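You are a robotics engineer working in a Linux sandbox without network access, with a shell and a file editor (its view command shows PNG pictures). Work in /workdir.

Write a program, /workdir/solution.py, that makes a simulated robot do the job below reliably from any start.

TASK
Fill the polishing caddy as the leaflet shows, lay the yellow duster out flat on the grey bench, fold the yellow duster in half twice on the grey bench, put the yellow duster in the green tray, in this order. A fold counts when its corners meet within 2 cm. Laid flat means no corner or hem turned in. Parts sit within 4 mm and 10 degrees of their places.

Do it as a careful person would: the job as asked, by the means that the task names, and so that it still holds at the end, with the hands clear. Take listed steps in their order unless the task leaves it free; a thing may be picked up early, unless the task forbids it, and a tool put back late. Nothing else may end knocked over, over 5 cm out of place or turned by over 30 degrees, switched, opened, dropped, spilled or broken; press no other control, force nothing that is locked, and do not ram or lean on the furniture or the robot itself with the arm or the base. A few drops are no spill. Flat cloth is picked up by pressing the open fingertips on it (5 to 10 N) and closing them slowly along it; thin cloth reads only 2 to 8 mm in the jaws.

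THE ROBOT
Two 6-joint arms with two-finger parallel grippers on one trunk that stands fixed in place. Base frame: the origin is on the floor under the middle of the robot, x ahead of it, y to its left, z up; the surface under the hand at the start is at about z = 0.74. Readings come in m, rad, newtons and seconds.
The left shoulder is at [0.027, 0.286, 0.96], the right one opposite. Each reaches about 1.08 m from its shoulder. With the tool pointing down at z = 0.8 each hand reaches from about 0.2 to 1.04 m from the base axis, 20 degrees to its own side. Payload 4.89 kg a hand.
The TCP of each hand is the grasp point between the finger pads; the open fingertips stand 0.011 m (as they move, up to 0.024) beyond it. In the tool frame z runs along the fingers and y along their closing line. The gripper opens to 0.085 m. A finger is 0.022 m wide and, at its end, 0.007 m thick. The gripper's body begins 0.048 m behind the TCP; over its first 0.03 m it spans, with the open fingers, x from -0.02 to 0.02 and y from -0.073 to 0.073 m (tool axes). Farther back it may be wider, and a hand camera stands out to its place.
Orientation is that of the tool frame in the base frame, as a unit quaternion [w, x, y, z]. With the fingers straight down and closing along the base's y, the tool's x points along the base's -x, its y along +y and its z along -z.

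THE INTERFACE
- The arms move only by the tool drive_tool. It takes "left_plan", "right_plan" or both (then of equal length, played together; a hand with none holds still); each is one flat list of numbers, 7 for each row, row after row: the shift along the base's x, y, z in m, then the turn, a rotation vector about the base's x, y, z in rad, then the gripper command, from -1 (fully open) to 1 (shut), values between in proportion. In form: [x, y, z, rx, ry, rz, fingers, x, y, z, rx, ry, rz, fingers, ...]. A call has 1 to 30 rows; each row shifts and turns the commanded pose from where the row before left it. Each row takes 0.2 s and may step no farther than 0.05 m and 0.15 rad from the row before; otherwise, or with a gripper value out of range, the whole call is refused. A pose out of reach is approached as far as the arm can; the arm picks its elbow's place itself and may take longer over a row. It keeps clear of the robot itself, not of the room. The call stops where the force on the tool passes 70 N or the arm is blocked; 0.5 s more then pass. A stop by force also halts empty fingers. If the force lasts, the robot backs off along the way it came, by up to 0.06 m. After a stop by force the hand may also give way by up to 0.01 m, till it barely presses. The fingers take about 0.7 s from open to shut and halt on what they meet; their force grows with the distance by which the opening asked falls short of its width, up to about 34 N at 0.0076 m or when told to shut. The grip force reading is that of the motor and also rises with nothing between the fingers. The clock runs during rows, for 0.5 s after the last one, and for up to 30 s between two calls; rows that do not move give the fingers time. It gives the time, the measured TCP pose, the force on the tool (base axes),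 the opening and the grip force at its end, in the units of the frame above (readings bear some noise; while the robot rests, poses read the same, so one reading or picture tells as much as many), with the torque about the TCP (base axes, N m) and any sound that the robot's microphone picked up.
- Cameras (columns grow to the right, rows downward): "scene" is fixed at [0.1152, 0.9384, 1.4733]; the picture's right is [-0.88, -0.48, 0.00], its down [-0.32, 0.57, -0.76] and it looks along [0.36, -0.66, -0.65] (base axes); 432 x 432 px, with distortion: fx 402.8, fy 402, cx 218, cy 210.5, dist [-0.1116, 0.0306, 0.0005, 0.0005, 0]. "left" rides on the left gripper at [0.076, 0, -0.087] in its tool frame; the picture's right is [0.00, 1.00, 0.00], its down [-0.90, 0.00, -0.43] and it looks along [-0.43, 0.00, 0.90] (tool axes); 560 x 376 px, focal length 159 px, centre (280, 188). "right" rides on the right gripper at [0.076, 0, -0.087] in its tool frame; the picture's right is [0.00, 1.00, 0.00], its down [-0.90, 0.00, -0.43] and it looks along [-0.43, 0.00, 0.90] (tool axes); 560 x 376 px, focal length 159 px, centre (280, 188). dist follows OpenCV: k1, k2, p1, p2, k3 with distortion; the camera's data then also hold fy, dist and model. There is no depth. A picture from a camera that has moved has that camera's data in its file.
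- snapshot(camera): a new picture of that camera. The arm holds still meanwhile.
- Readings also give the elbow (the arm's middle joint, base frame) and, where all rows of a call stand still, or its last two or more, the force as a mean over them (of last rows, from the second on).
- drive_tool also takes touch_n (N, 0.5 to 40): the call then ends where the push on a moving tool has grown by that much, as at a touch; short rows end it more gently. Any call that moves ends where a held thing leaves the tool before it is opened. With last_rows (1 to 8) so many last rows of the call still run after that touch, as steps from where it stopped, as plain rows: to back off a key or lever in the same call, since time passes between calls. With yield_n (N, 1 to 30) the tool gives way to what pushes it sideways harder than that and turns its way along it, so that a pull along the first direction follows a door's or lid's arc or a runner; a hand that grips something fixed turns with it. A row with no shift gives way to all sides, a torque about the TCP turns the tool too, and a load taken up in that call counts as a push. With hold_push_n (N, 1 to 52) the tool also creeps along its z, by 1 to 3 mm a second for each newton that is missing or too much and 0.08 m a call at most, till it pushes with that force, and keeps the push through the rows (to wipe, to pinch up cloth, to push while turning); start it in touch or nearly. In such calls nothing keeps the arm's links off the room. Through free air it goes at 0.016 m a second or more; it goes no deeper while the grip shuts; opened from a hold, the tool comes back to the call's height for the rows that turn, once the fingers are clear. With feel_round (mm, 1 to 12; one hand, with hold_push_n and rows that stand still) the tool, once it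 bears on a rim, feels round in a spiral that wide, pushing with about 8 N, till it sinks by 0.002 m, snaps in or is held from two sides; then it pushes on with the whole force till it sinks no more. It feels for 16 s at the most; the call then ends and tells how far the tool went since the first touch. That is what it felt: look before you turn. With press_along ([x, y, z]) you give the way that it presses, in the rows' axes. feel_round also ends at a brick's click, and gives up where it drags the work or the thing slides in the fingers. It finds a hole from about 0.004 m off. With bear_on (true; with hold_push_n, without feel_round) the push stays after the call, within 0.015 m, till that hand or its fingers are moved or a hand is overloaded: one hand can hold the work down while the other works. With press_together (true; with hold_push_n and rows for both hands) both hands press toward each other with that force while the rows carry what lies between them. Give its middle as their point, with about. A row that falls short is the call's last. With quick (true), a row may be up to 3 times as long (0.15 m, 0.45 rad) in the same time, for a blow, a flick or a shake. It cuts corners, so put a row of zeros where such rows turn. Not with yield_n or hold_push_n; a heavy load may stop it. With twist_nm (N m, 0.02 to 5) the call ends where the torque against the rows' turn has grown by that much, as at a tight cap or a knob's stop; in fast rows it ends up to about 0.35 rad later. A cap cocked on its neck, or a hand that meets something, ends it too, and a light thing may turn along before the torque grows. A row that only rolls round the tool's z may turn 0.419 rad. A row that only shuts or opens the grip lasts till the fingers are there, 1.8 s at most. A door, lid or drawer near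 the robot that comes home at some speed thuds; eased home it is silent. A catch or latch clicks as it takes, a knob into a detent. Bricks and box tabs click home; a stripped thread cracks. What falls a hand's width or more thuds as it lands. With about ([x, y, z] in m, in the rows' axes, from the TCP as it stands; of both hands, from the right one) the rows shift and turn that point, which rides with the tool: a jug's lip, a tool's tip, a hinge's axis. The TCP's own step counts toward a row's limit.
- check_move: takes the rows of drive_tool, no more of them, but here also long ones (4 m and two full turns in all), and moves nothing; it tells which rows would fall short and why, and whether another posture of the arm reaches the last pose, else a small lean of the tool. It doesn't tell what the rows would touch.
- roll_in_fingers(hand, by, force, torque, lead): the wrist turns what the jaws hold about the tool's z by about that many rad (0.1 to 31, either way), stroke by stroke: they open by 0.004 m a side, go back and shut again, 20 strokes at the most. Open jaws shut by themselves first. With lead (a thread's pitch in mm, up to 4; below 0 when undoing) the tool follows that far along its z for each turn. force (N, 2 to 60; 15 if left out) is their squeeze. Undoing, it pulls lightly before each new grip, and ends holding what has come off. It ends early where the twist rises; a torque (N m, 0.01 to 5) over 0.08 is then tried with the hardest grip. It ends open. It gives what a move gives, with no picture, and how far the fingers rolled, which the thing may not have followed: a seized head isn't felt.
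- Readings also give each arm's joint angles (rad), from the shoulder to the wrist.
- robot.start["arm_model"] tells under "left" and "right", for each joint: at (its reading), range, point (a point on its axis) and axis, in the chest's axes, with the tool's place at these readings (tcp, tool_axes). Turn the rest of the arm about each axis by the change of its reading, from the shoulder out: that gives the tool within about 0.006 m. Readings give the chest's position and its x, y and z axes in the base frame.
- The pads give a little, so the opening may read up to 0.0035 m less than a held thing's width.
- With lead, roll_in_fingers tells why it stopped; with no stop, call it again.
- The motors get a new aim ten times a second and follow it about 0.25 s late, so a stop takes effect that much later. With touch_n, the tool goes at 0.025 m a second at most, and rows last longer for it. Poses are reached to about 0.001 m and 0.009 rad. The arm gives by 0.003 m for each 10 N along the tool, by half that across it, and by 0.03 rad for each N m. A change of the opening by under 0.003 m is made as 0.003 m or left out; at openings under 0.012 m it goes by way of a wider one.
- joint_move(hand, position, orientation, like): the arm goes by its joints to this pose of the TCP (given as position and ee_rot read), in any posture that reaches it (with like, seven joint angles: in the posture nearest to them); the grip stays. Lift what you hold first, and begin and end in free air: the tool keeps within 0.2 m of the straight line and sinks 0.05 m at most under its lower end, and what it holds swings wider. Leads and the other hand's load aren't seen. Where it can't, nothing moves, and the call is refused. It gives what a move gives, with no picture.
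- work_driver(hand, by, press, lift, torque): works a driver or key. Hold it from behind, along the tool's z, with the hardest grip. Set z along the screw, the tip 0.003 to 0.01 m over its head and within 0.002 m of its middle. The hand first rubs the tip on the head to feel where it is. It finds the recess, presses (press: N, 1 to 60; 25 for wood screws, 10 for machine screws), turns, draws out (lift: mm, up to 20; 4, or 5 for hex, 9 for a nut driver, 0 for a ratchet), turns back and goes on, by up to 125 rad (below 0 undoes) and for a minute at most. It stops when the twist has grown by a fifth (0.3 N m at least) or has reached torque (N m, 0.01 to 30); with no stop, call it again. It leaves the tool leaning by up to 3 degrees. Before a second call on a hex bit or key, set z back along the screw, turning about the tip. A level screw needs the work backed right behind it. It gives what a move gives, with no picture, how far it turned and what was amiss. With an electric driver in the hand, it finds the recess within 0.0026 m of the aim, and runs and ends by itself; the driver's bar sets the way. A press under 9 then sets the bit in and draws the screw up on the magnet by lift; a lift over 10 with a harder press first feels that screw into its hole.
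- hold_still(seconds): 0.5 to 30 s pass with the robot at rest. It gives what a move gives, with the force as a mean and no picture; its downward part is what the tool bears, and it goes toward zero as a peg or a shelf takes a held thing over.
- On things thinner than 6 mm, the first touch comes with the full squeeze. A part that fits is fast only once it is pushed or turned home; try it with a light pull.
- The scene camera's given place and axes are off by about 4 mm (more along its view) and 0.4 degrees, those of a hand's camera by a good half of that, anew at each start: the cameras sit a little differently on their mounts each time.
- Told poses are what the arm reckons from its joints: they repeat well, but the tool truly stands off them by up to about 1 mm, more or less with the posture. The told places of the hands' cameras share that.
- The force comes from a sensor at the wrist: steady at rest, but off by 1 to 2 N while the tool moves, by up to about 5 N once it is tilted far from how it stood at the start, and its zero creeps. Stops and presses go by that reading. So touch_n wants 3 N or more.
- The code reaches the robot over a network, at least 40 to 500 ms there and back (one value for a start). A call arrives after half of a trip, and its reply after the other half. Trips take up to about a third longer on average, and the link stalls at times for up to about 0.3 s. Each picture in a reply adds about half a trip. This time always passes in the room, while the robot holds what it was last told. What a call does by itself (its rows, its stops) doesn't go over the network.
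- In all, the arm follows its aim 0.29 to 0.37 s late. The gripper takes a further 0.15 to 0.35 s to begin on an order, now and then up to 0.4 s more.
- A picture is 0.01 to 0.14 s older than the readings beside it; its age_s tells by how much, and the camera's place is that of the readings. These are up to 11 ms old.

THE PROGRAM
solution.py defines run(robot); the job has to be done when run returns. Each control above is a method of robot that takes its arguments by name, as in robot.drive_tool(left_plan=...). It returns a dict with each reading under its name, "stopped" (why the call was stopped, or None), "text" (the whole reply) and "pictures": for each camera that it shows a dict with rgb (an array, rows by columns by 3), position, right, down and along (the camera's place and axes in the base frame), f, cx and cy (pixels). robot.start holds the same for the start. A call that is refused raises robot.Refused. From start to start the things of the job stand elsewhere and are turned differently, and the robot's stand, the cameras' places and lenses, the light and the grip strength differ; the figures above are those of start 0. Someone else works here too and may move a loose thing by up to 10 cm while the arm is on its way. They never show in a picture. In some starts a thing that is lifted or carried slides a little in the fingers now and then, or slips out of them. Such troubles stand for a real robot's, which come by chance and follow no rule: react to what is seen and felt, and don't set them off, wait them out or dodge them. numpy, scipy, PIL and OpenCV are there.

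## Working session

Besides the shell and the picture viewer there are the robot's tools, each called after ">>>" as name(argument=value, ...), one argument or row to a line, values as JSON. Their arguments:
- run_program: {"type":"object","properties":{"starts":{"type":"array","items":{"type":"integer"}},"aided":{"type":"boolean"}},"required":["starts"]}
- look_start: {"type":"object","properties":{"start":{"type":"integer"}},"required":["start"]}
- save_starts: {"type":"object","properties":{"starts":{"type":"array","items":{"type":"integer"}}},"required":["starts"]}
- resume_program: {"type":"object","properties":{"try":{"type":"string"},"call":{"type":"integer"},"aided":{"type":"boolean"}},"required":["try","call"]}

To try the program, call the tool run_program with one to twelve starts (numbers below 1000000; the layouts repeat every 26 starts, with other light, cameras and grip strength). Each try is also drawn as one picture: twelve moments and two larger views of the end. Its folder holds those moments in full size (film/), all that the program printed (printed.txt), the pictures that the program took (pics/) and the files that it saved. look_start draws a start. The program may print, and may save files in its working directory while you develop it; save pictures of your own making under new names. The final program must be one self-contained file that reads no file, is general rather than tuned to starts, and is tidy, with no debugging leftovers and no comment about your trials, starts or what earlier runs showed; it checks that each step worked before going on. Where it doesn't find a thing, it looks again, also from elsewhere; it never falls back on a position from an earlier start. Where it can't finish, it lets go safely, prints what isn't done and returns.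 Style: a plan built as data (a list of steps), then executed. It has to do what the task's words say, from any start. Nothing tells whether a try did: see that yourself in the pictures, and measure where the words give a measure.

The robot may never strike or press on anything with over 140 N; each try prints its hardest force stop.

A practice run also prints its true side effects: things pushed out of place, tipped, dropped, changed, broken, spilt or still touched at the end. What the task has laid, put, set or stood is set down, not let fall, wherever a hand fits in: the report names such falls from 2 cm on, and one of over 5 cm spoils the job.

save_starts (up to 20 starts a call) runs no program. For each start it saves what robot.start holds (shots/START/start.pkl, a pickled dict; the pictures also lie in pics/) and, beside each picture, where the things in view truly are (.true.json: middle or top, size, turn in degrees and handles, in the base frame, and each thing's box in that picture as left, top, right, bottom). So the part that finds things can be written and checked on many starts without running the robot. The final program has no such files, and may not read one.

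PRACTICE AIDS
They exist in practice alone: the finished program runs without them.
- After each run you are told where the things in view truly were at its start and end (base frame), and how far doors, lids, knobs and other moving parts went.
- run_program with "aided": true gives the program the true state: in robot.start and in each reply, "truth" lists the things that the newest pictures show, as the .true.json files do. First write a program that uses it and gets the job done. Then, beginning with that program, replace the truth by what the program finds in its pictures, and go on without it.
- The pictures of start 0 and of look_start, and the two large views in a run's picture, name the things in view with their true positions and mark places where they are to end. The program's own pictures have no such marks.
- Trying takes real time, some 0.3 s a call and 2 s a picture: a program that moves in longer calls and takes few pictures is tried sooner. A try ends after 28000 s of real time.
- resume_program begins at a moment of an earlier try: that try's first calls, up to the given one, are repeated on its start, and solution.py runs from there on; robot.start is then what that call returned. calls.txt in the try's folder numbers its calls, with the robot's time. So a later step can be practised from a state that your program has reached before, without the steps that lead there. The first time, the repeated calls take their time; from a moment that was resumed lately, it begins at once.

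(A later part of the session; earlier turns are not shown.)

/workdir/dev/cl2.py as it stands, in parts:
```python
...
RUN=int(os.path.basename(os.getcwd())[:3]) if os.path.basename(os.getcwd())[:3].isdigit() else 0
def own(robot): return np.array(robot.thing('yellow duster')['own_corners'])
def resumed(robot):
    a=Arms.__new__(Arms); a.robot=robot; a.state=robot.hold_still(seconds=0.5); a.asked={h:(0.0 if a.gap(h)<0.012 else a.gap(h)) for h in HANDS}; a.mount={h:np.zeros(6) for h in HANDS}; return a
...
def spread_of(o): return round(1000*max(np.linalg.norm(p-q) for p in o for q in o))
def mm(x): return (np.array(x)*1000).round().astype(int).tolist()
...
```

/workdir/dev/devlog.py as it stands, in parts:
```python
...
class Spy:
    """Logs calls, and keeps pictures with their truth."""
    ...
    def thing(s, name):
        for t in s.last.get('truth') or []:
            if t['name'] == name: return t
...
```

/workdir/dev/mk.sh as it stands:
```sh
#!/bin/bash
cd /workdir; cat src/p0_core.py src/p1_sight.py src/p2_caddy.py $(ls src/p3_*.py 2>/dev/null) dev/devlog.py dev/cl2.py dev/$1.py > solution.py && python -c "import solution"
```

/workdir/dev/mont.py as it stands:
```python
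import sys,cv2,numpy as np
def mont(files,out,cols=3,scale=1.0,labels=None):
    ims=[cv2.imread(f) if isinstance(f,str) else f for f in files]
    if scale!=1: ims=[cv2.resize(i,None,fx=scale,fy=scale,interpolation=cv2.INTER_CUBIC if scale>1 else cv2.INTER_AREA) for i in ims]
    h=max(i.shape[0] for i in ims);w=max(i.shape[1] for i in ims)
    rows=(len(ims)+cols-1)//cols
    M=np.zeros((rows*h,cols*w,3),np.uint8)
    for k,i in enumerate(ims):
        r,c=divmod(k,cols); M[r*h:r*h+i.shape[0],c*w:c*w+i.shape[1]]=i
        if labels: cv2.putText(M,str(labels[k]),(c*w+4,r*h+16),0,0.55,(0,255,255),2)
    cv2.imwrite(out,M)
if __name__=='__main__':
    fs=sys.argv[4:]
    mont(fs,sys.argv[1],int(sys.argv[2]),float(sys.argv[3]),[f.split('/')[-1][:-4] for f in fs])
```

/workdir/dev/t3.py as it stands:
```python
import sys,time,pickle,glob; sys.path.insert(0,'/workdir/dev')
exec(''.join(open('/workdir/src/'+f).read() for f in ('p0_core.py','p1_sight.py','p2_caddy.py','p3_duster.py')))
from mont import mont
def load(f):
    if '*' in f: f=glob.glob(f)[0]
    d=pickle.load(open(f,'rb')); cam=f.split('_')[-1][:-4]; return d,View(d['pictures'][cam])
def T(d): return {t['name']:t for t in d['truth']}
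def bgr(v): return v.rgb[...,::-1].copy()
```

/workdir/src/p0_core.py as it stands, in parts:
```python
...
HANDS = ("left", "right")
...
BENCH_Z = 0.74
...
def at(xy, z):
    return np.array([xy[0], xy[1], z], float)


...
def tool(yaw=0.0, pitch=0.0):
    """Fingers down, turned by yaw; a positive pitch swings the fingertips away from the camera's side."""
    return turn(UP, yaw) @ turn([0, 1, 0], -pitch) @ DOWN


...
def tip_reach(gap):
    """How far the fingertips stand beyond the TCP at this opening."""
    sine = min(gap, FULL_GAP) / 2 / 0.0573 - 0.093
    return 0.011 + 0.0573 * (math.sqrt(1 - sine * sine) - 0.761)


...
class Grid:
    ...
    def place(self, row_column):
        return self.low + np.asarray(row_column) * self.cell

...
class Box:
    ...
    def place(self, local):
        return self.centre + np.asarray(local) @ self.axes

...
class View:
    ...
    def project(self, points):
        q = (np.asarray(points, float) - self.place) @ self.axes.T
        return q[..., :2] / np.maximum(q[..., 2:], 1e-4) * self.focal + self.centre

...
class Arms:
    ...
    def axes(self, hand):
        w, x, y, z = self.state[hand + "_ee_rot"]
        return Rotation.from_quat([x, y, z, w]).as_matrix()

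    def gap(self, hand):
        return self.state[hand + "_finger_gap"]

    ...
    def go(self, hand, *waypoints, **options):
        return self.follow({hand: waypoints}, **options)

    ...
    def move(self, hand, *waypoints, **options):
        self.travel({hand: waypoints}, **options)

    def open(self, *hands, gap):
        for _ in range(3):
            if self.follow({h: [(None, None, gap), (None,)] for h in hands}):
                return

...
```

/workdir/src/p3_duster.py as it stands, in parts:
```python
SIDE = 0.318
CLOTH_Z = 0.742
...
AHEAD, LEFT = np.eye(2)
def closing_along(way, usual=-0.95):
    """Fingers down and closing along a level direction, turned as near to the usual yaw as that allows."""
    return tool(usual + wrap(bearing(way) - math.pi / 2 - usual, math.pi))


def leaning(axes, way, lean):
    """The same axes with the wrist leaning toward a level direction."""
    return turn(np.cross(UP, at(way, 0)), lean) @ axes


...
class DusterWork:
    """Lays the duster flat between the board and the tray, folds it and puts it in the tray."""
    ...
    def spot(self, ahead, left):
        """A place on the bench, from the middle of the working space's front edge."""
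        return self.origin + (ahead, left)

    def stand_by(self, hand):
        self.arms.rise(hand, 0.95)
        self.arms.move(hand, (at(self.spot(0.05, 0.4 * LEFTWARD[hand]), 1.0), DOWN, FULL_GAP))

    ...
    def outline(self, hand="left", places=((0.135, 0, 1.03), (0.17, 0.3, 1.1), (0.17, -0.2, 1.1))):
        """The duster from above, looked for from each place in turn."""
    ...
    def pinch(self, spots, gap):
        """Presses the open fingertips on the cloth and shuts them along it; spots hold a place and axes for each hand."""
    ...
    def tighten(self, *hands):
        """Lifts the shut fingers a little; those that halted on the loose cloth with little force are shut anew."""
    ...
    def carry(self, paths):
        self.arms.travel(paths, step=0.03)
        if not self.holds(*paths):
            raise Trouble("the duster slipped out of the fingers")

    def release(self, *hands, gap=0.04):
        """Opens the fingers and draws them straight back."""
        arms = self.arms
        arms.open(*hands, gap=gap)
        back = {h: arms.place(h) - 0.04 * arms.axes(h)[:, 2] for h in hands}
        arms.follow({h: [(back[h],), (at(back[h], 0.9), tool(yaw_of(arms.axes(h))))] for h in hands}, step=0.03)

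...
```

```bash
cd /workdir; cat > dev/v38.py <<'E'
exec(open('/workdir/dev/t3.py').read())
import sys
run=sys.argv[1]; ims=[];lab=[]
for k in sys.argv[2:]:
    d,v=load(f'runs/{run}/snap{int(k):03d}*'); im=bgr(v); o=T(d)['yellow duster']['own_corners']
    for c in o: cv2.circle(im,tuple(v.project(c).clip(-999,999).round().astype(int).tolist()),3,(0,0,255),1)
    ims.append(cv2.resize(im[60:300,160:400],None,fx=1.6,fy=1.6)); lab.append(k+str(o[3]))
mont(ims,'view/a.png',4,1,lab)
E
python dev/v38.py 045_start17 2 3 4 5 6 7 8 9; grep -v "snapshot" runs/045_start17/log.txt | sed -n 3,20p | cut -c1-200
```

```text
#4 t=282.7 real=10 drive_tool {'left_plan': 8} left:p=[0.6966, 0.0659, 0.7713] F=[-0.3, -0.2, 1.2] gap=0.0 gf=14.4
#5 t=284.4 real=13 drive_tool {'left_plan': 3} left:p=[0.7183, 0.0457, 0.7702] F=[-0.2, 0.2, -0.2] gap=0.0 gf=14.5
#6 t=286.0 real=17 drive_tool {'left_plan': 1, 'touch_n': 4} left:p=[0.7187, 0.0457, 0.7648] F=[-0.2, -1.0, 2.2] gap=0.0 gf=14.2 STOP stopped in row 1 (left hand): the force on the tool changed by as 
#7 t=288.7 real=25 drive_tool {'left_plan': 8, 'hold_push_n': 20} left:p=[0.7193, 0.0454, 0.7647] F=[-5.3, 2.4, 19.7] gap=0.0 gf=14.2
#9 t=290.7 real=32 drive_tool {'left_plan': 1} left:p=[0.7192, 0.0453, 0.7648] F=[-0.8, 1.3, 9.0] gap=0.0 gf=14.7
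#10 t=292.6 real=38 drive_tool {'left_plan': 3} left:p=[0.719, 0.0453, 0.8766] F=[0.5, 0.4, 0.2] gap=0.0 gf=14.7
#12 t=295.2 real=42 drive_tool {'left_plan': 4} left:p=[0.6968, 0.066, 0.7705] F=[-0.7, -0.2, 0.8] gap=0.0 gf=14.4
#13 t=296.9 real=46 drive_tool {'left_plan': 3} left:p=[0.7182, 0.0454, 0.7706] F=[-0.2, -0.3, -0.4] gap=0.0 gf=15.0
#14 t=298.7 real=50 drive_tool {'left_plan': 1, 'touch_n': 4} left:p=[0.7185, 0.0451, 0.7651] F=[-0.5, -0.1, 2.1] gap=0.0 gf=14.9 STOP stopped in row 1 (left hand): the force on the tool changed by as
#15 t=304.8 real=67 drive_tool {'left_plan': 25, 'hold_push_n': 20} left:p=[0.7195, 0.0448, 0.7645] F=[-3.0, 1.4, 20.7] gap=0.0 gf=14.4
#17 t=306.9 real=74 drive_tool {'left_plan': 1} left:p=[0.7192, 0.0449, 0.7647] F=[0.4, -0.7, 7.9] gap=0.0 gf=14.4
#18 t=308.6 real=81 drive_tool {'left_plan': 3} left:p=[0.7182, 0.0455, 0.8759] F=[0.4, 0.2, -0.1] gap=0.0 gf=14.4
#20 t=311.2 real=85 drive_tool {'left_plan': 4} left:p=[0.697, 0.0655, 0.7708] F=[0.2, -0.1, 1.1] gap=0.0 gf=14.5
#21 t=312.8 real=88 drive_tool {'left_plan': 2} left:p=[0.7111, 0.0528, 0.7696] F=[0.0, -0.2, 0.5] gap=0.0 gf=14.5
#22 t=314.4 real=92 drive_tool {'left_plan': 1, 'touch_n': 4} left:p=[0.7118, 0.0515, 0.7648] F=[-0.7, 0.5, 2.0] gap=0.0 gf=14.7 STOP stopped in row 1 (left hand): the force on the tool changed by as 
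#23 t=317.2 real=101 drive_tool {'left_plan': 8, 'hold_push_n': 20} left:p=[0.712, 0.0514, 0.7645] F=[-3.0, 0.9, 20.0] gap=0.0 gf=14.3
#25 t=319.3 real=109 drive_tool {'left_plan': 1} left:p=[0.712, 0.0514, 0.7646] F=[0.9, -0.5, 8.8] gap=0.0 gf=14.2
#26 t=321.1 real=112 drive_tool {'left_plan': 3} left:p=[0.7114, 0.0518, 0.8762] F=[0.1, 0.5, 0.5] gap=0.0 gf=14.4
```

View /workdir/view/a.png

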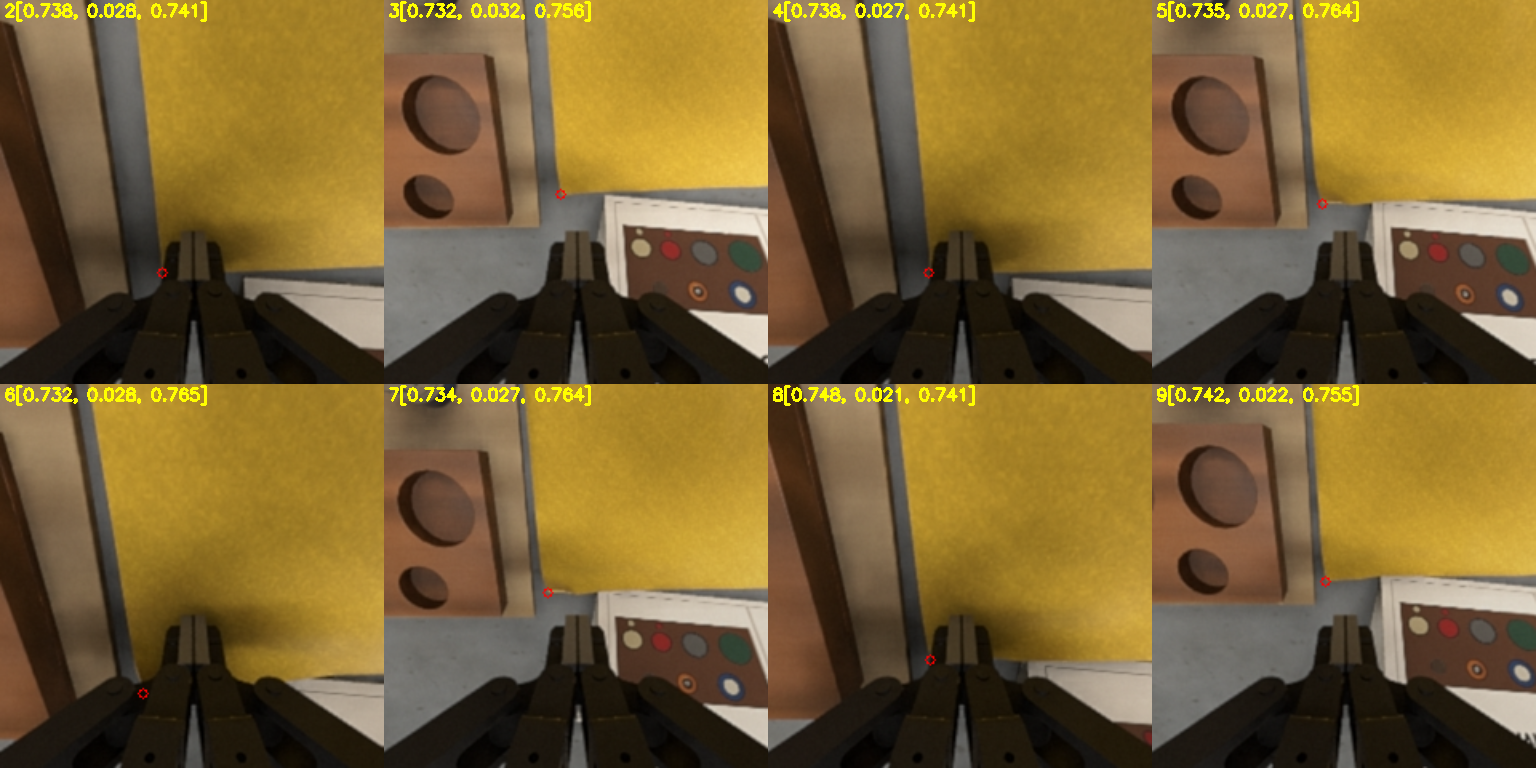

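```bash
cd /workdir && grep origin runs/041_start11/log.txt | tail -1; grep -B3 -A3 "^#210" runs/041_start11/log.txt | cut -c1-200; cat > dev/exp21.py <<'E'
def rel(robot,a,tag,cams=('scene','right'),hand='left'):
    for c in cams: robot.snapshot(camera=c)
    robot.snapshot(camera=hand); o=own(robot); t=robot.thing('yellow duster')
    print(tag,'snap',robot.k,'spread',spread_of(o),'from tcp',mm(o-a.place(hand)),'top',t['top_z'],'gap',a.gap(hand)); return o
def run(robot):
    robot=Spy(robot); a=resumed(robot); d=DusterWork(a,None); d.origin=np.array([0.445,0.1]); h='left'
    box=d.outline().box; o0=own(robot); xy=box.place((0.005,-0.0015)); s=d.spot(0.14,-0.165); gap=0.085
    d.pinch({h:(xy,closing_along(box.axes[1]))},gap); robot.snapshot(camera=h); print('pinched',mm(own(robot)-o0),a.gap(h))
    touch = CLOTH_Z + SIDE / 2 + 0.02 - 0.27 * gap
    a.move('right',(at(d.spot(-0.1,-0.36),0.93),tool(0.9,1.0)))
    def P(run,z,lean): return (at(s+LEFT*run,z),leaning(closing_along(LEFT),LEFT,lean))
    d.carry({h:[(at(xy,0.83),)]}); rel(robot,a,'half')
    d.carry({h:[(at(xy,0.86),),(at((xy+s)/2,touch+0.02),)]+[P(0,touch+0.018,0.2)]*4}); rel(robot,a,'hover')
    for q in [(0.025,touch-0.003,0.2),(0.05, touch - 0.024, 0.2), (0.12, touch - 0.034, 0.3), (0.22, 0.785, 0.6), (0.245, 0.773, 0.6)]:
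        d.carry({h:[P(*q)]}); rel(robot,a,str(np.round(q,3)))
E
bash dev/mk.sh exp21
```

```text
   origin [0.4451, 0.0961]
   > fold_again
   > outline
#209 t=455.4 real=1999 drive_tool {'left_plan': 1} left:p=[0.6563, 0.0967, 1.0302] F=[0.4, 0.0, 1.1] gap=0.0851 gf=0.1
#210 t= real=2000 snapshot {'camera': 'left'}  snap049 open=0.52 top=0.75 own=[[0.661, 0.253, 0.741], [0.658, 0.255, 0.741], [0.66, -0.063, 0.741], [0.66, -0.061, 0.748]]
   > outline_in
   < outline_in box [0.5837, 0.0963] 0.014 [0.1613, 0.3189] share 0.491 gaps [7, 4, 3, 6] hem False
   < outline box [0.5837, 0.0963] 0.014 [0.1613, 0.3189] share 0.491 gaps [7, 4, 3, 6] hem False
```

>>> resume_program(
  try="041_start11",
  call=210,
  aided=true,
)

```text
start 11: the program crashed; ended at 475 s after 9 calls; force stops 0; side effects: duster is still touched; picture: runs/046_start11/film.png
truly, at the start (base frame, m): green wax tin middle [0.564, -0.113, 0.767], turned 115.0 degrees; steel wool roll middle [0.527, -0.213, 0.773], turned -90.0 degrees; red touch-up pot middle [0.505, -0.281, 0.769], turned 140.0 degrees; cream touch-up pot middle [0.5, -0.404, 0.756], turned -1.0 degrees; blue polish bottle middle [0.635, -0.171, 0.797], turned -71.0 degrees; orange oil bottle middle [0.572, -0.361, 0.795], turned 58.0 degrees; round dusting brush middle [0.61, -0.31, 0.801], turned -90.0 degrees; yellow duster middle [0.645, 0.101, 0.762], its own corners [[0.706, 0.128, 0.744], [0.728, 0.044, 0.742], [0.65, 0.128, 0.789], [0.571, 0.176, 0.746]], 20% lying open; grey bench top [0.845, 0.1, 0.74], turned -90.0 degrees; duster tray top [0.655, 0.464, 0.744], turned -92.0 degrees; caddy board middle [0.655, -0.23, 0.751], turned -90.0 degrees; polishing caddy middle [0.74, -0.23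, 0.761], turned -90.0 degrees
truly, at the end (base frame, m): green wax tin middle [0.564, -0.113, 0.767], turned 115.0 degrees; steel wool roll middle [0.527, -0.213, 0.773], turned -90.0 degrees; red touch-up pot middle [0.505, -0.281, 0.769], turned 140.0 degrees; cream touch-up pot middle [0.5, -0.404, 0.756], turned -1.0 degrees; blue polish bottle middle [0.635, -0.171, 0.797], turned -71.0 degrees; orange oil bottle middle [0.572, -0.361, 0.795], turned 58.0 degrees; round dusting brush middle [0.61, -0.31, 0.801], turned -90.0 degrees; yellow duster middle [0.582, 0.098, 0.749], its own corners [[0.669, 0.204, 0.741], [0.657, 0.221, 0.741], [0.627, -0.037, 0.741], [0.623, -0.03, 0.749]], 38% lying open; grey bench top [0.845, 0.1, 0.74], turned -90.0 degrees; duster tray top [0.655, 0.464, 0.744], turned -92.0 degrees; caddy board middle [0.655, -0.23, 0.751], turned -90.0 degrees; polishing caddy middle [0.74, -0.23, 0.761], turned -90.0 degrees; green tray middle [0.655, 0.464, 0.751], turned -92.0 degrees; caddy leaflet middle [0.986, 0.111, 0.873], turned -104.0 degrees
pinched [[8, -49, 0], [-1, -34, 0], [-33, 26, 0], [-36, 31, 1]] 0.0048
Traceback (most recent call last):
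  File "solution.py", line 1330, in run
    a.move('right',(at(d.spot(-0.1,-0.36),0.93),tool(0.9,1.0)))
    ~~~~~~^^^^^^^^^^^^^^^^^^^^^^^^^^^^^^^^^^^^^^^^^^^^^^^^^^^^^
  File "solution.py", line 304, in move
    self.travel({hand: waypoints}, **options)
    ~~~~~~~~~~~^^^^^^^^^^^^^^^^^^^^^^^^^^^^^^
  File "solution.py", line 301, in travel
    raise Trouble(f"the {h} hand fell short of its aim")
<run_path>.Trouble: the right hand fell short of its aim
```

```bash
cd /workdir; for r in 020 021 022 019; do echo == $r; grep -v "snapshot" runs/${r}_start1/log.txt | head -12 | cut -c1-330; done; python - <<'E'
exec(open('/workdir/dev/t3.py').read())
d,v=load('runs/046_start11/snap002*'); cv2.imwrite('view/a.png',cv2.resize(bgr(v),None,fx=2,fy=2))
s=pickle.load(open(glob.glob('shots/*/start.pkl')[0],'rb'))
for h in HANDS: print([ (j['at'],j['range']) for j in s['arm_model'][h]['joints']] if isinstance(s['arm_model'][h],dict) and 'joints' in s['arm_model'][h] else s['arm_model'][h])
E
```

```text
== 020
#1 t=197.6 real=1 hold_still {'seconds': 0.5} 
#3 t=200.8 real=7 drive_tool {'left_plan': 9, 'right_plan': 9} left:p=[0.6708, 0.2067, 0.9003] F=[0.2, 0.4, 0.2] gap=0.0753 gf=0.1 right:p=[0.4469, 0.2059, 0.8997] F=[0.2, -1.4, -1.5] gap=0.0753 gf=0.1
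#4 t=202.1 real=9 drive_tool {'left_plan': 4, 'right_plan': 4} left:p=[0.6251, 0.2061, 0.8284] F=[0.0, 0.1, 0.0] gap=0.0753 gf=0.0 right:p=[0.4964, 0.2063, 0.8207] F=[-0.6, -0.9, -1.2] gap=0.0753 gf=0.1
#5 t=204.4 real=12 drive_tool {'left_plan': 2, 'right_plan': 2, 'touch_n': 4} left:p=[0.625, 0.2062, 0.8215] F=[-0.5, 0.1, -0.4] gap=0.0753 gf=0.2 right:p=[0.4967, 0.2064, 0.7832] F=[-0.2, -1.3, -1.2] gap=0.0753 gf=0.0
#6 t=205.9 real=15 drive_tool {'left_plan': 3, 'right_plan': 3, 'hold_push_n': 7} left:p=[0.6252, 0.2061, 0.8132] F=[-0.2, 0.1, 0.0] gap=0.0753 gf=0.1 right:p=[0.4998, 0.2057, 0.7731] F=[-0.2, -0.6, -1.6] gap=0.0753 gf=0.0
#7 t=208.8 real=24 drive_tool {'left_plan': 4, 'right_plan': 4, 'hold_push_n': 7} left:p=[0.6248, 0.206, 0.8069] F=[-0.2, 0.2, 0.3] gap=0.0 gf=21.9 right:p=[0.5031, 0.2064, 0.767] F=[-3.0, -1.6, 7.6] gap=0.0 gf=22.1
#9 t=211.4 real=33 drive_tool {'left_plan': 7, 'right_plan': 7} left:p=[0.6244, 0.2065, 0.9415] F=[0.3, -0.3, -0.1] gap=0.0 gf=22.5 right:p=[0.5033, 0.206, 0.8966] F=[-0.1, -1.1, -1.6] gap=0.0 gf=21.9
== 021
#1 t=197.6 real=1 hold_still {'seconds': 0.5} 
#3 t=200.8 real=5 drive_tool {'left_plan': 9, 'right_plan': 9} left:p=[0.671, 0.2065, 0.9006] F=[0.4, 0.3, 0.0] gap=0.0753 gf=0.1 right:p=[0.4471, 0.2059, 0.8994] F=[0.1, -1.5, -1.6] gap=0.0753 gf=0.1
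#4 t=202.3 real=6 drive_tool {'left_plan': 4} left:p=[0.6202, 0.2063, 0.8175] F=[-0.4, -0.3, 0.3] gap=0.0753 gf=0.0
#5 t=203.4 real=7 drive_tool {'left_plan': 2, 'touch_n': 4} left:p=[0.6203, 0.2063, 0.8177] F=[0.0, -0.3, 0.3] gap=0.0753 gf=0.1
#6 t=204.5 real=8 drive_tool {'left_plan': 3, 'hold_push_n': 7} left:p=[0.6202, 0.2064, 0.8164] F=[0.2, 0.2, 0.2] gap=0.0753 gf=0.1
#7 t=205.6 real=10 drive_tool {'left_plan': 4, 'hold_push_n': 7} left:p=[0.6202, 0.2064, 0.8165] F=[0.3, 0.1, 0.3] gap=0.0753 gf=0.1
#9 t=207.2 real=12 drive_tool {'right_plan': 4} right:p=[0.4709, 0.2056, 0.8614] F=[-0.7, -0.7, -1.0] gap=0.0753 gf=0.0
#10 t=212.6 real=18 drive_tool {'right_plan': 3, 'touch_n': 4} right:p=[0.4939, 0.2062, 0.7579] F=[-0.7, -0.4, -0.4] gap=0.0757 gf=0.2 STOP stopped in row 3 (right hand): the force on the tool changed by as much as was asked; the commanded pose now l
#11 t=214.7 real=23 drive_tool {'right_plan': 3, 'hold_push_n': 7} right:p=[0.4952, 0.2066, 0.7571] F=[-1.3, -1.3, 7.7] gap=0.0768 gf=3.7
#12 t=218.5 real=41 drive_tool {'right_plan': 4, 'hold_push_n': 7} right:p=[0.4928, 0.2073, 0.7673] F=[1.0, 1.2, 8.4] gap=0.0047 gf=29.9
#14 t=221.2 real=62 drive_tool {'left_plan': 7, 'right_plan': 7} left:p=[0.6204, 0.2061, 0.9518] F=[-0.3, 0.5, -0.3] gap=0.0 gf=23.4 right:p=[0.4924, 0.2058, 0.898] F=[-0.2, -0.7, -1.8] gap=0.0043 gf=29.3
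== 022
#1 t=197.6 real=1 hold_still {'seconds': 0.5} 
#3 t=200.8 real=7 drive_tool {'left_plan': 9, 'right_plan': 9} left:p=[0.6708, 0.2067, 0.9003] F=[0.2, 0.4, 0.2] gap=0.0753 gf=0.1 right:p=[0.4469, 0.2059, 0.8997] F=[0.2, -1.4, -1.5] gap=0.0753 gf=0.1
#4 t=202.1 real=9 drive_tool {'left_plan': 4, 'right_plan': 4} left:p=[0.6251, 0.2061, 0.8284] F=[0.0, 0.1, 0.0] gap=0.0753 gf=0.0 right:p=[0.4964, 0.2063, 0.8207] F=[-0.6, -0.9, -1.2] gap=0.0753 gf=0.1
#5 t=204.4 real=12 drive_tool {'left_plan': 2, 'right_plan': 2, 'touch_n': 4} left:p=[0.625, 0.2062, 0.8215] F=[-0.5, 0.1, -0.4] gap=0.0753 gf=0.2 right:p=[0.4967, 0.2064, 0.7832] F=[-0.2, -1.3, -1.2] gap=0.0753 gf=0.0
#6 t=205.9 real=15 drive_tool {'left_plan': 3, 'right_plan': 3, 'hold_push_n': 12} left:p=[0.6246, 0.2069, 0.8076] F=[-0.2, 0.0, 0.1] gap=0.0753 gf=0.1 right:p=[0.5014, 0.2058, 0.7676] F=[-0.4, -0.7, -1.4] gap=0.0753 gf=0.0
#7 t=214.8 real=72 drive_tool {'left_plan': 12, 'right_plan': 12, 'hold_push_n': 12} left:p=[0.6279, 0.2067, 0.7664] F=[1.2, -2.0, 13.1] gap=0.0016 gf=29.9 right:p=[0.5011, 0.208, 0.7674] F=[0.2, -1.3, 0.7] gap=0.0039 gf=26.8 TEXT the right wrist leant on something, up to 60 N | hardest press of base, trunk or arm so far: 57 N
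#9 t=217.4 real=90 drive_tool {'left_plan': 7, 'right_plan': 7} left:p=[0.6268, 0.2085, 0.8946] F=[-0.2, 0.1, -0.9] gap=0.0016 gf=29.9 right:p=[0.4996, 0.208, 0.8961] F=[-0.3, -0.7, -2.4] gap=0.0039 gf=26.6 TEXT the left forearm leant on something, up to 47 N | hardest press of base, trunk or arm so far: 57 N
== 019
#1 t=197.6 real=1 hold_still {'seconds': 0.5} 
#3 t=200.8 real=6 drive_tool {'left_plan': 9, 'right_plan': 9} left:p=[0.6748, 0.2065, 0.9006] F=[0.2, 0.1, 0.5] gap=0.0753 gf=0.0 right:p=[0.4473, 0.2059, 0.8994] F=[0.0, -1.5, -1.7] gap=0.0753 gf=0.1
#4 t=202.5 real=8 drive_tool {'left_plan': 4, 'right_plan': 4} left:p=[0.6239, 0.2065, 0.7671] F=[0.4, 0.3, 0.3] gap=0.0753 gf=0.0 right:p=[0.4968, 0.206, 0.7677] F=[0.0, -0.2, -0.9] gap=0.0753 gf=0.1
#5 t=204.1 real=13 drive_tool {'left_plan': 1, 'right_plan': 1, 'touch_n': 4} left:p=[0.6242, 0.2066, 0.758] F=[-0.2, 0.1, 2.5] gap=0.0757 gf=0.3 right:p=[0.4966, 0.2061, 0.7584] F=[-0.3, -0.7, 0.3] gap=0.0757 gf=0.5 STOP stopped in row 1 (left hand): the force on the tool changed by as much as was asked; the commanded pose now 
#6 t=209.1 real=34 drive_tool {'left_plan': 5, 'right_plan': 5, 'hold_push_n': 7} left:p=[0.6247, 0.2069, 0.7672] F=[-2.3, 1.6, 7.3] gap=0.0035 gf=29.5 right:p=[0.4962, 0.2068, 0.7677] F=[3.5, 0.2, 7.3] gap=0.0066 gf=25.5
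#7 t=210.6 real=40 drive_tool {'left_plan': 3, 'right_plan': 3} left:p=[0.6243, 0.2069, 0.7761] F=[-0.3, 0.0, -0.4] gap=0.0035 gf=29.9 right:p=[0.4947, 0.2058, 0.7744] F=[-0.1, -0.8, -1.8] gap=0.0043 gf=17.5
#8 t=213.5 real=55 drive_tool {'left_plan': 10, 'right_plan': 10} left:p=[0.6345, 0.0647, 0.91] F=[-0.1, 0.3, 0.1] gap=0.0035 gf=30.0 right:p=[0.5063, 0.0656, 0.9098] F=[0.0, 0.0, -1.2] gap=0.0035 gf=29.9
#10 t=216.8 real=77 drive_tool {'left_plan': 10, 'right_plan': 10} left:p=[0.6339, 0.2848, 0.7788] F=[0.1, -0.5, 1.0] gap=0.0035 gf=29.7 right:p=[0.5063, 0.2841, 0.7781] F=[0.1, -1.0, -0.7] gap=0.0039 gf=30.7
#12 t=219.6 real=91 drive_tool {'left_plan': 5, 'right_plan': 5} left:p=[0.6336, 0.3254, 0.8484] F=[0.0, 0.4, -0.1] gap=0.0398 gf=0.1 right:p=[0.5061, 0.3245, 0.8478] F=[-0.1, -0.9, -2.3] gap=0.0402 gf=0.1
#13 t=222.5 real=94 drive_tool {'right_plan': 10} right:p=[0.4503, -0.096, 0.9796] F=[0.5, -0.8, -1.3] gap=0.0402 gf=0.1
#14 t=224.5 real=97 drive_tool {'left_plan': 5, 'right_plan': 5} left:p=[0.6295, 0.2053, 1.0002] F=[0.0, 0.5, 0.0] gap=0.0846 gf=0.1 right:p=[0.5493, -0.1549, 1.0006] F=[-0.4, 0.0, -0.9] gap=0.085 gf=0.0
   box [[0.665, 0.1325], [0.4844, 0.1437], [0.4963, 0.3365], [0.6769, 0.3253]]
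{'at': [0.3379, 0.2159, 0.0, 1.64567, 1.86331, 1.57202, 0.33737], 'range': [[-2.96706, 2.96706], [-1.65806, 1.95477], [0.0, 0.0], [0.03491, 2.86234], [-1.15192, 4.76475], [-2.96706, 2.96706], [-3.05433, 3.05433]], 'point': [[0.06, 0.42, 0.0], [0.0143, 0.2898, 0.0], [0.0143, 0.2898, 0.0], [0.1436, 0.3832, 0.4151], [0.4979, 0.2587, 0.3028], [0.4558, 0.1389, 0.3028], [0.5504, 0.1058, 0.2029]], 'axis': [[0.0, 0.0, -1.0], [0.3315, 0.9435, 0.0], [0.0, 0.0, 0.0], [0.3315, 0.9435, 0.0], [-0.3315, -0.9435, 0.0], [0.9435, -0.3315, 0.0017], [-0.002, -0.0006, 1.0]], 'slides': [False, False, False, False, False, False, False], 'tcp': [0.5507, 0.1059, 0.0609], 'tool_axes': [[-1.0, 0.0006, -0.002], [0.0006, 1.0, 0.0006], [0.002, 0.0006, -1.0]]}
{'at': [0.01082, 0.03927, 0.0, 1.74917, 1.78861, 1.57062, 0.01082], 'range': [[-2.96706, 2.96706], [-1.65806, 1.95477], [0.0, 0.0], [0.03491, 2.86234], [-1.15192, 4.76475], [-2.96706, 2.96706], [-3.05433, 3.05433]], 'point': [[0.06, -0.42, 0.0], [0.0585, -0.282, 0.0], [0.0585, -0.282, 0.0], [0.0766, -0.4128, 0.4247], [0.4593, -0.4087, 0.3401], [0.4579, -0.2817, 0.3401], [0.558, -0.2806, 0.2401]], 'axis': [[0.0, 0.0, 1.0], [-0.0109, 0.9999, 0.0], [0.0, 0.0, 0.0], [-0.0109, 0.9999, 0.0], [0.0109, -0.9999, 0.0], [-0.9999, -0.0109, -0.0003], [0.0003, 0.0002, -1.0]], 'slides': [False, False, False, False, False, False, False], 'tcp': [0.558, -0.2805, 0.098], 'tool_axes': [[-1.0, 0.0, -0.0003], [0.0, 1.0, 0.0002], [0.0003, 0.0002, -1.0]]}
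```

View /workdir/view/a.png

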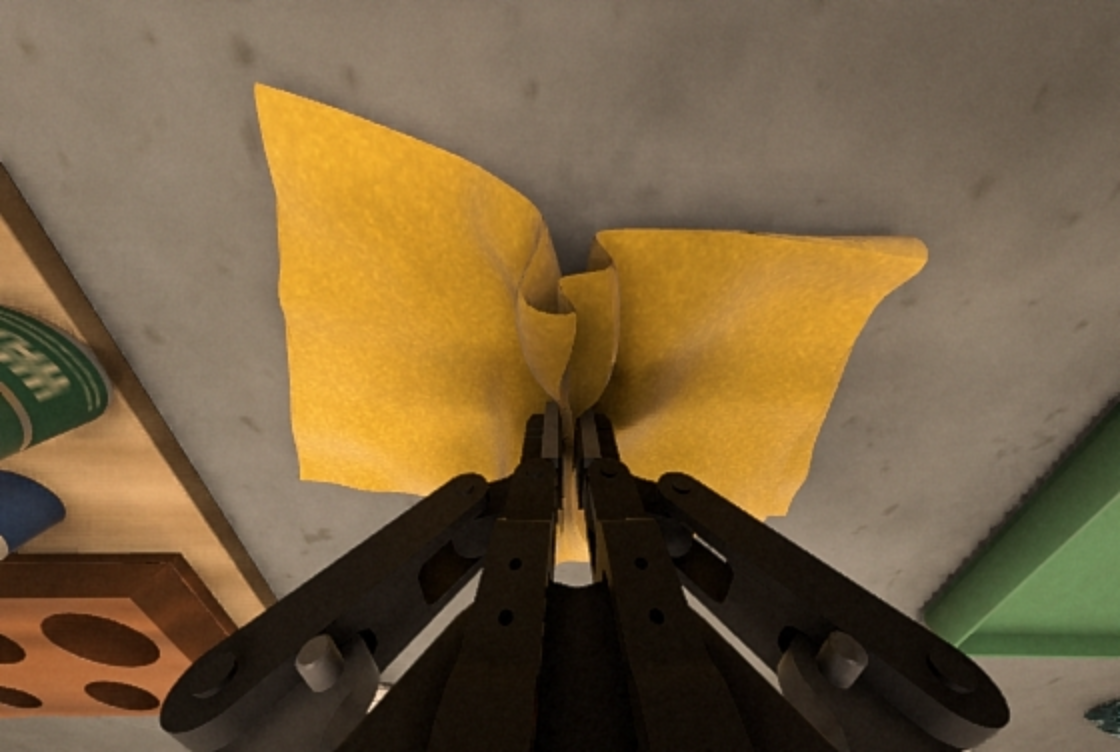

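```bash
cd /workdir && cat > dev/exp21.py <<'E'
def rel(robot,a,tag,hand='left'):
    robot.snapshot(camera=hand); o=own(robot); t=robot.thing('yellow duster')
    print(tag,'spread',spread_of(o),mm(o-(a.place(hand) if tag=='hover' else o.mean(0))),'top',t['top_z'],'gap',a.gap(hand)); return o
VARS=[(0.085,0.028,7,0.005),(0.066,0.0,7,0.005),(0.085,0.04,5,0.005),(0.075,0.018,7,-0.02)]
def run(robot):
    robot=Spy(robot); a=resumed(robot); d=DusterWork(a,None); h='left'
    d.origin=np.array([0.445,0.097 if 'start11' in os.getcwd() else 0.2])
    gap,stop,push,dx=VARS[(RUN-47)%len(VARS)]; print(gap,stop,push,dx)
    d.stand_by('right')
    box=d.outline().box; o0=own(robot); xy=box.place((dx,-0.0015)); s=d.spot(0.14,-0.165); axes=closing_along(box.axes[1])
    a.move(h,(at(xy,0.88),axes,gap),(at(xy,0.756+tip_reach(gap)),))
    a.go(h,(at(xy,BENCH_Z+0.005),),touch_n=4)
    a.go(h,(None,),(None,),*[(None,None,g) for g in np.linspace(gap,stop,math.ceil((gap-stop)/0.015)+1)],(None,),(None,),hold_push_n=push)
    robot.snapshot(camera=h); print('gathered',mm(own(robot)-o0),a.gap(h),robot.thing('yellow duster')['top_z'])
    if stop: a.go(h,(at(xy,0.745+tip_reach(0)),),(None,),(None,None,0.0),(None,))
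    d.tighten(h)
    robot.snapshot(camera=h); print('pinched',mm(own(robot)-o0),a.gap(h))
    touch = 0.898
    def P(run,z,lean): return (at(s+LEFT*run,z),leaning(closing_along(LEFT),LEFT,lean))
    d.carry({h:[(at(xy,0.86),),(at((xy+s)/2,touch+0.02),)]+[P(0,touch+0.018,0.2)]*4}); rel(robot,a,'hover')
    d.carry({h:[P(*q) for q in [(0.05, touch - 0.024, 0.2), (0.12, touch - 0.034, 0.3), (0.22, 0.785, 0.6), (0.245, 0.773, 0.6)]]})
    d.release(h,gap=0.022); d.outline(); rel(robot,a,'end')
E
bash dev/mk.sh exp21
```

```text
(no output)
```

>>> resume_program(
  try="041_start11",
  call=210,
  aided=true,
)

```text
start 11: the program ran to its end; ended at 483 s after 20 calls; force stops 0; side effects: none; picture: runs/047_start11/film.png
truly, at the start (base frame, m): green wax tin middle [0.564, -0.113, 0.767], turned 115.0 degrees; steel wool roll middle [0.527, -0.213, 0.773], turned -90.0 degrees; red touch-up pot middle [0.505, -0.281, 0.769], turned 140.0 degrees; cream touch-up pot middle [0.5, -0.404, 0.756], turned -1.0 degrees; blue polish bottle middle [0.635, -0.171, 0.797], turned -71.0 degrees; orange oil bottle middle [0.572, -0.361, 0.795], turned 58.0 degrees; round dusting brush middle [0.61, -0.31, 0.801], turned -90.0 degrees; yellow duster middle [0.645, 0.101, 0.762], its own corners [[0.706, 0.128, 0.744], [0.728, 0.044, 0.742], [0.65, 0.128, 0.789], [0.571, 0.176, 0.746]], 20% lying open; grey bench top [0.845, 0.1, 0.74], turned -90.0 degrees; duster tray top [0.655, 0.464, 0.744], turned -92.0 degrees; caddy board middle [0.655, -0.23, 0.751], turned -90.0 degrees; polishing caddy middle [0.74, -0.23, 0.761], turned -90.0 degrees
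truly, at the end (base frame, m): green wax tin middle [0.564, -0.113, 0.767], turned 115.0 degrees; steel wool roll middle [0.527, -0.213, 0.773], turned -90.0 degrees; red touch-up pot middle [0.505, -0.281, 0.769], turned 140.0 degrees; cream touch-up pot middle [0.5, -0.404, 0.756], turned -1.0 degrees; blue polish bottle middle [0.635, -0.171, 0.797], turned -71.0 degrees; orange oil bottle middle [0.572, -0.361, 0.795], turned 58.0 degrees; round dusting brush middle [0.61, -0.31, 0.801], turned -90.0 degrees; yellow duster middle [0.581, 0.116, 0.747], its own corners [[0.674, 0.062, 0.744], [0.651, 0.033, 0.741], [0.63, 0.023, 0.743], [0.627, 0.032, 0.751]], 28% lying open; grey bench top [0.845, 0.1, 0.74], turned -90.0 degrees; duster tray top [0.655, 0.464, 0.744], turned -92.0 degrees; caddy board middle [0.655, -0.23, 0.751], turned -90.0 degrees; polishing caddy middle [0.74, -0.23, 0.761], turned -90.0 degrees; caddy leaflet middle [0.986, 0.111, 0.873], turned -104.0 degrees
0.085 0.028 7 0.005
gathered [[-1, -28, 0], [-1, -27, 0], [-4, 26, 0], [-4, 26, -1]] 0.0264 0.765
pinched [[14, -59, 0], [4, -37, 1], [-25, 33, 0], [-27, 36, 1]] 0.0048
hover spread 63 [[74, 17, -140], [65, -12, -156], [48, -23, -160], [43, -37, -147]] top 0.92 gap 0.0048
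end spread 59 [[29, 24, -1], [6, -4, -4], [-15, -14, -2], [-18, -5, 6]] top 0.772 gap 0.0851
```

>>> resume_program(
  try="041_start11",
  call=210,
  aided=true,
)

```text
start 11: the program ran to its end; ended at 487 s after 19 calls; force stops 0; side effects: none; picture: runs/048_start11/film.png
truly, at the start (base frame, m): green wax tin middle [0.564, -0.113, 0.767], turned 115.0 degrees; steel wool roll middle [0.527, -0.213, 0.773], turned -90.0 degrees; red touch-up pot middle [0.505, -0.281, 0.769], turned 140.0 degrees; cream touch-up pot middle [0.5, -0.404, 0.756], turned -1.0 degrees; blue polish bottle middle [0.635, -0.171, 0.797], turned -71.0 degrees; orange oil bottle middle [0.572, -0.361, 0.795], turned 58.0 degrees; round dusting brush middle [0.61, -0.31, 0.801], turned -90.0 degrees; yellow duster middle [0.645, 0.101, 0.762], its own corners [[0.706, 0.128, 0.744], [0.728, 0.044, 0.742], [0.65, 0.128, 0.789], [0.571, 0.176, 0.746]], 20% lying open; grey bench top [0.845, 0.1, 0.74], turned -90.0 degrees; duster tray top [0.655, 0.464, 0.744], turned -92.0 degrees; caddy board middle [0.655, -0.23, 0.751], turned -90.0 degrees; polishing caddy middle [0.74, -0.23, 0.761], turned -90.0 degrees
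truly, at the end (base frame, m): green wax tin middle [0.564, -0.113, 0.767], turned 115.0 degrees; steel wool roll middle [0.527, -0.213, 0.773], turned -90.0 degrees; red touch-up pot middle [0.505, -0.281, 0.769], turned 140.0 degrees; cream touch-up pot middle [0.5, -0.404, 0.756], turned -1.0 degrees; blue polish bottle middle [0.635, -0.171, 0.797], turned -71.0 degrees; orange oil bottle middle [0.572, -0.361, 0.795], turned 58.0 degrees; round dusting brush middle [0.61, -0.31, 0.801], turned -90.0 degrees; yellow duster middle [0.586, 0.112, 0.744], its own corners [[0.674, 0.056, 0.742], [0.665, 0.034, 0.741], [0.654, 0.033, 0.746], [0.653, 0.036, 0.751]], 27% lying open; grey bench top [0.845, 0.1, 0.74], turned -90.0 degrees; duster tray top [0.655, 0.464, 0.744], turned -92.0 degrees; caddy board middle [0.655, -0.23, 0.751], turned -90.0 degrees; polishing caddy middle [0.74, -0.23, 0.761], turned -90.0 degrees; caddy leaflet middle [0.986, 0.111, 0.873], turned -104.0 degrees
0.066 0.0 7 0.005
gathered [[3, -34, 0], [2, -27, 0], [2, 31, 0], [2, 31, -1]] 0.0044 0.778
pinched [[4, -33, 1], [3, -27, 0], [2, 36, 0], [3, 36, -1]] 0.0033
hover spread 48 [[72, 13, -150], [69, -8, -161], [57, -25, -157], [57, -33, -152]] top 0.921 gap 0.0033
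end spread 31 [[13, 16, -3], [4, -6, -4], [-7, -7, 1], [-8, -4, 6]] top 0.763 gap 0.0851
```

>>> resume_program(
  try="041_start11",
  call=210,
  aided=true,
)

```text
start 11: the program ran to its end; ended at 483 s after 20 calls; force stops 0; side effects: none; picture: runs/049_start11/film.png
truly, at the start (base frame, m): green wax tin middle [0.564, -0.113, 0.767], turned 115.0 degrees; steel wool roll middle [0.527, -0.213, 0.773], turned -90.0 degrees; red touch-up pot middle [0.505, -0.281, 0.769], turned 140.0 degrees; cream touch-up pot middle [0.5, -0.404, 0.756], turned -1.0 degrees; blue polish bottle middle [0.635, -0.171, 0.797], turned -71.0 degrees; orange oil bottle middle [0.572, -0.361, 0.795], turned 58.0 degrees; round dusting brush middle [0.61, -0.31, 0.801], turned -90.0 degrees; yellow duster middle [0.645, 0.101, 0.762], its own corners [[0.706, 0.128, 0.744], [0.728, 0.044, 0.742], [0.65, 0.128, 0.789], [0.571, 0.176, 0.746]], 20% lying open; grey bench top [0.845, 0.1, 0.74], turned -90.0 degrees; duster tray top [0.655, 0.464, 0.744], turned -92.0 degrees; caddy board middle [0.655, -0.23, 0.751], turned -90.0 degrees; polishing caddy middle [0.74, -0.23, 0.761], turned -90.0 degrees
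truly, at the end (base frame, m): green wax tin middle [0.564, -0.113, 0.767], turned 115.0 degrees; steel wool roll middle [0.527, -0.213, 0.773], turned -90.0 degrees; red touch-up pot middle [0.505, -0.281, 0.769], turned 140.0 degrees; cream touch-up pot middle [0.5, -0.404, 0.756], turned -1.0 degrees; blue polish bottle middle [0.635, -0.171, 0.797], turned -71.0 degrees; orange oil bottle middle [0.572, -0.361, 0.795], turned 58.0 degrees; round dusting brush middle [0.61, -0.31, 0.801], turned -90.0 degrees; yellow duster middle [0.586, 0.103, 0.746], its own corners [[0.667, 0.047, 0.741], [0.655, 0.032, 0.741], [0.64, -0.004, 0.741], [0.659, 0.035, 0.751]], 28% lying open; grey bench top [0.845, 0.1, 0.74], turned -90.0 degrees; duster tray top [0.655, 0.464, 0.744], turned -92.0 degrees; caddy board middle [0.655, -0.23, 0.751], turned -90.0 degrees; polishing caddy middle [0.74, -0.23, 0.761], turned -90.0 degrees; caddy leaflet middle [0.986, 0.111, 0.873], turned -104.0 degrees
0.085 0.04 5 0.005
gathered [[-1, -22, 0], [0, -21, 0], [-2, 20, 0], [-2, 21, -1]] 0.0392 0.759
pinched [[0, -31, 0], [1, -31, 0], [-2, 16, 0], [1, 34, -1]] 0.004
hover spread 34 [[70, 10, -152], [68, -7, -159], [52, 7, -175], [64, -16, -153]] top 0.906 gap 0.004
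end spread 58 [[12, 20, -2], [0, 5, -2], [-15, -32, -2], [4, 8, 8]] top 0.785 gap 0.0851
```

>>> resume_program(
  try="041_start11",
  call=210,
  aided=true,
)

```text
start 11: the program ran to its end; ended at 487 s after 20 calls; force stops 0; side effects: none; picture: runs/050_start11/film.png
truly, at the start (base frame, m): green wax tin middle [0.564, -0.113, 0.767], turned 115.0 degrees; steel wool roll middle [0.527, -0.213, 0.773], turned -90.0 degrees; red touch-up pot middle [0.505, -0.281, 0.769], turned 140.0 degrees; cream touch-up pot middle [0.5, -0.404, 0.756], turned -1.0 degrees; blue polish bottle middle [0.635, -0.171, 0.797], turned -71.0 degrees; orange oil bottle middle [0.572, -0.361, 0.795], turned 58.0 degrees; round dusting brush middle [0.61, -0.31, 0.801], turned -90.0 degrees; yellow duster middle [0.645, 0.101, 0.762], its own corners [[0.706, 0.128, 0.744], [0.728, 0.044, 0.742], [0.65, 0.128, 0.789], [0.571, 0.176, 0.746]], 20% lying open; grey bench top [0.845, 0.1, 0.74], turned -90.0 degrees; duster tray top [0.655, 0.464, 0.744], turned -92.0 degrees; caddy board middle [0.655, -0.23, 0.751], turned -90.0 degrees; polishing caddy middle [0.74, -0.23, 0.761], turned -90.0 degrees
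truly, at the end (base frame, m): green wax tin middle [0.564, -0.113, 0.767], turned 115.0 degrees; steel wool roll middle [0.527, -0.213, 0.773], turned -90.0 degrees; red touch-up pot middle [0.505, -0.281, 0.769], turned 140.0 degrees; cream touch-up pot middle [0.5, -0.404, 0.756], turned -1.0 degrees; blue polish bottle middle [0.635, -0.171, 0.797], turned -71.0 degrees; orange oil bottle middle [0.572, -0.361, 0.795], turned 58.0 degrees; round dusting brush middle [0.61, -0.31, 0.801], turned -90.0 degrees; yellow duster middle [0.602, 0.109, 0.746], its own corners [[0.686, 0.05, 0.741], [0.618, 0.028, 0.741], [0.676, 0.03, 0.741], [0.675, 0.031, 0.746]], 28% lying open; grey bench top [0.845, 0.1, 0.74], turned -90.0 degrees; duster tray top [0.655, 0.464, 0.744], turned -92.0 degrees; caddy board middle [0.655, -0.23, 0.751], turned -90.0 degrees; polishing caddy middle [0.74, -0.23, 0.761], turned -90.0 degrees; caddy leaflet middle [0.986, 0.111, 0.873], turned -104.0 degrees
0.075 0.018 7 -0.02
gathered [[-10, -22, 0], [-9, -22, 0], [-9, 23, 0], [-9, 23, 0]] 0.0161 0.767
pinched [[-10, -25, 0], [-8, -24, 0], [-9, 29, 0], [-9, 29, -1]] 0.0048
hover spread 69 [[80, 14, -159], [51, 11, -175], [80, -38, -154], [75, -47, -147]] top 0.911 gap 0.0044
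end spread 71 [[22, 15, -1], [-46, -7, -1], [12, -5, -1], [11, -4, 4]] top 0.767 gap 0.0851
```

```bash
cd /workdir; python - <<'E'
exec(open('/workdir/dev/t3.py').read())
ims=[];lab=[]
for r in ('047','048','049','050'):
    for k in (2,3,4,5):
        try: d,v=load(f'runs/{r}_start11/snap00{k}*')
        except Exception: ims.append(np.zeros((260,360,3),np.uint8)); lab.append(''); continue
        ims.append(bgr(v)[20:280,100:460]); lab.append(f'{r}:{k}')
mont(ims,'view/a.png',4,1,lab)
E
```

```text
(no output)
```

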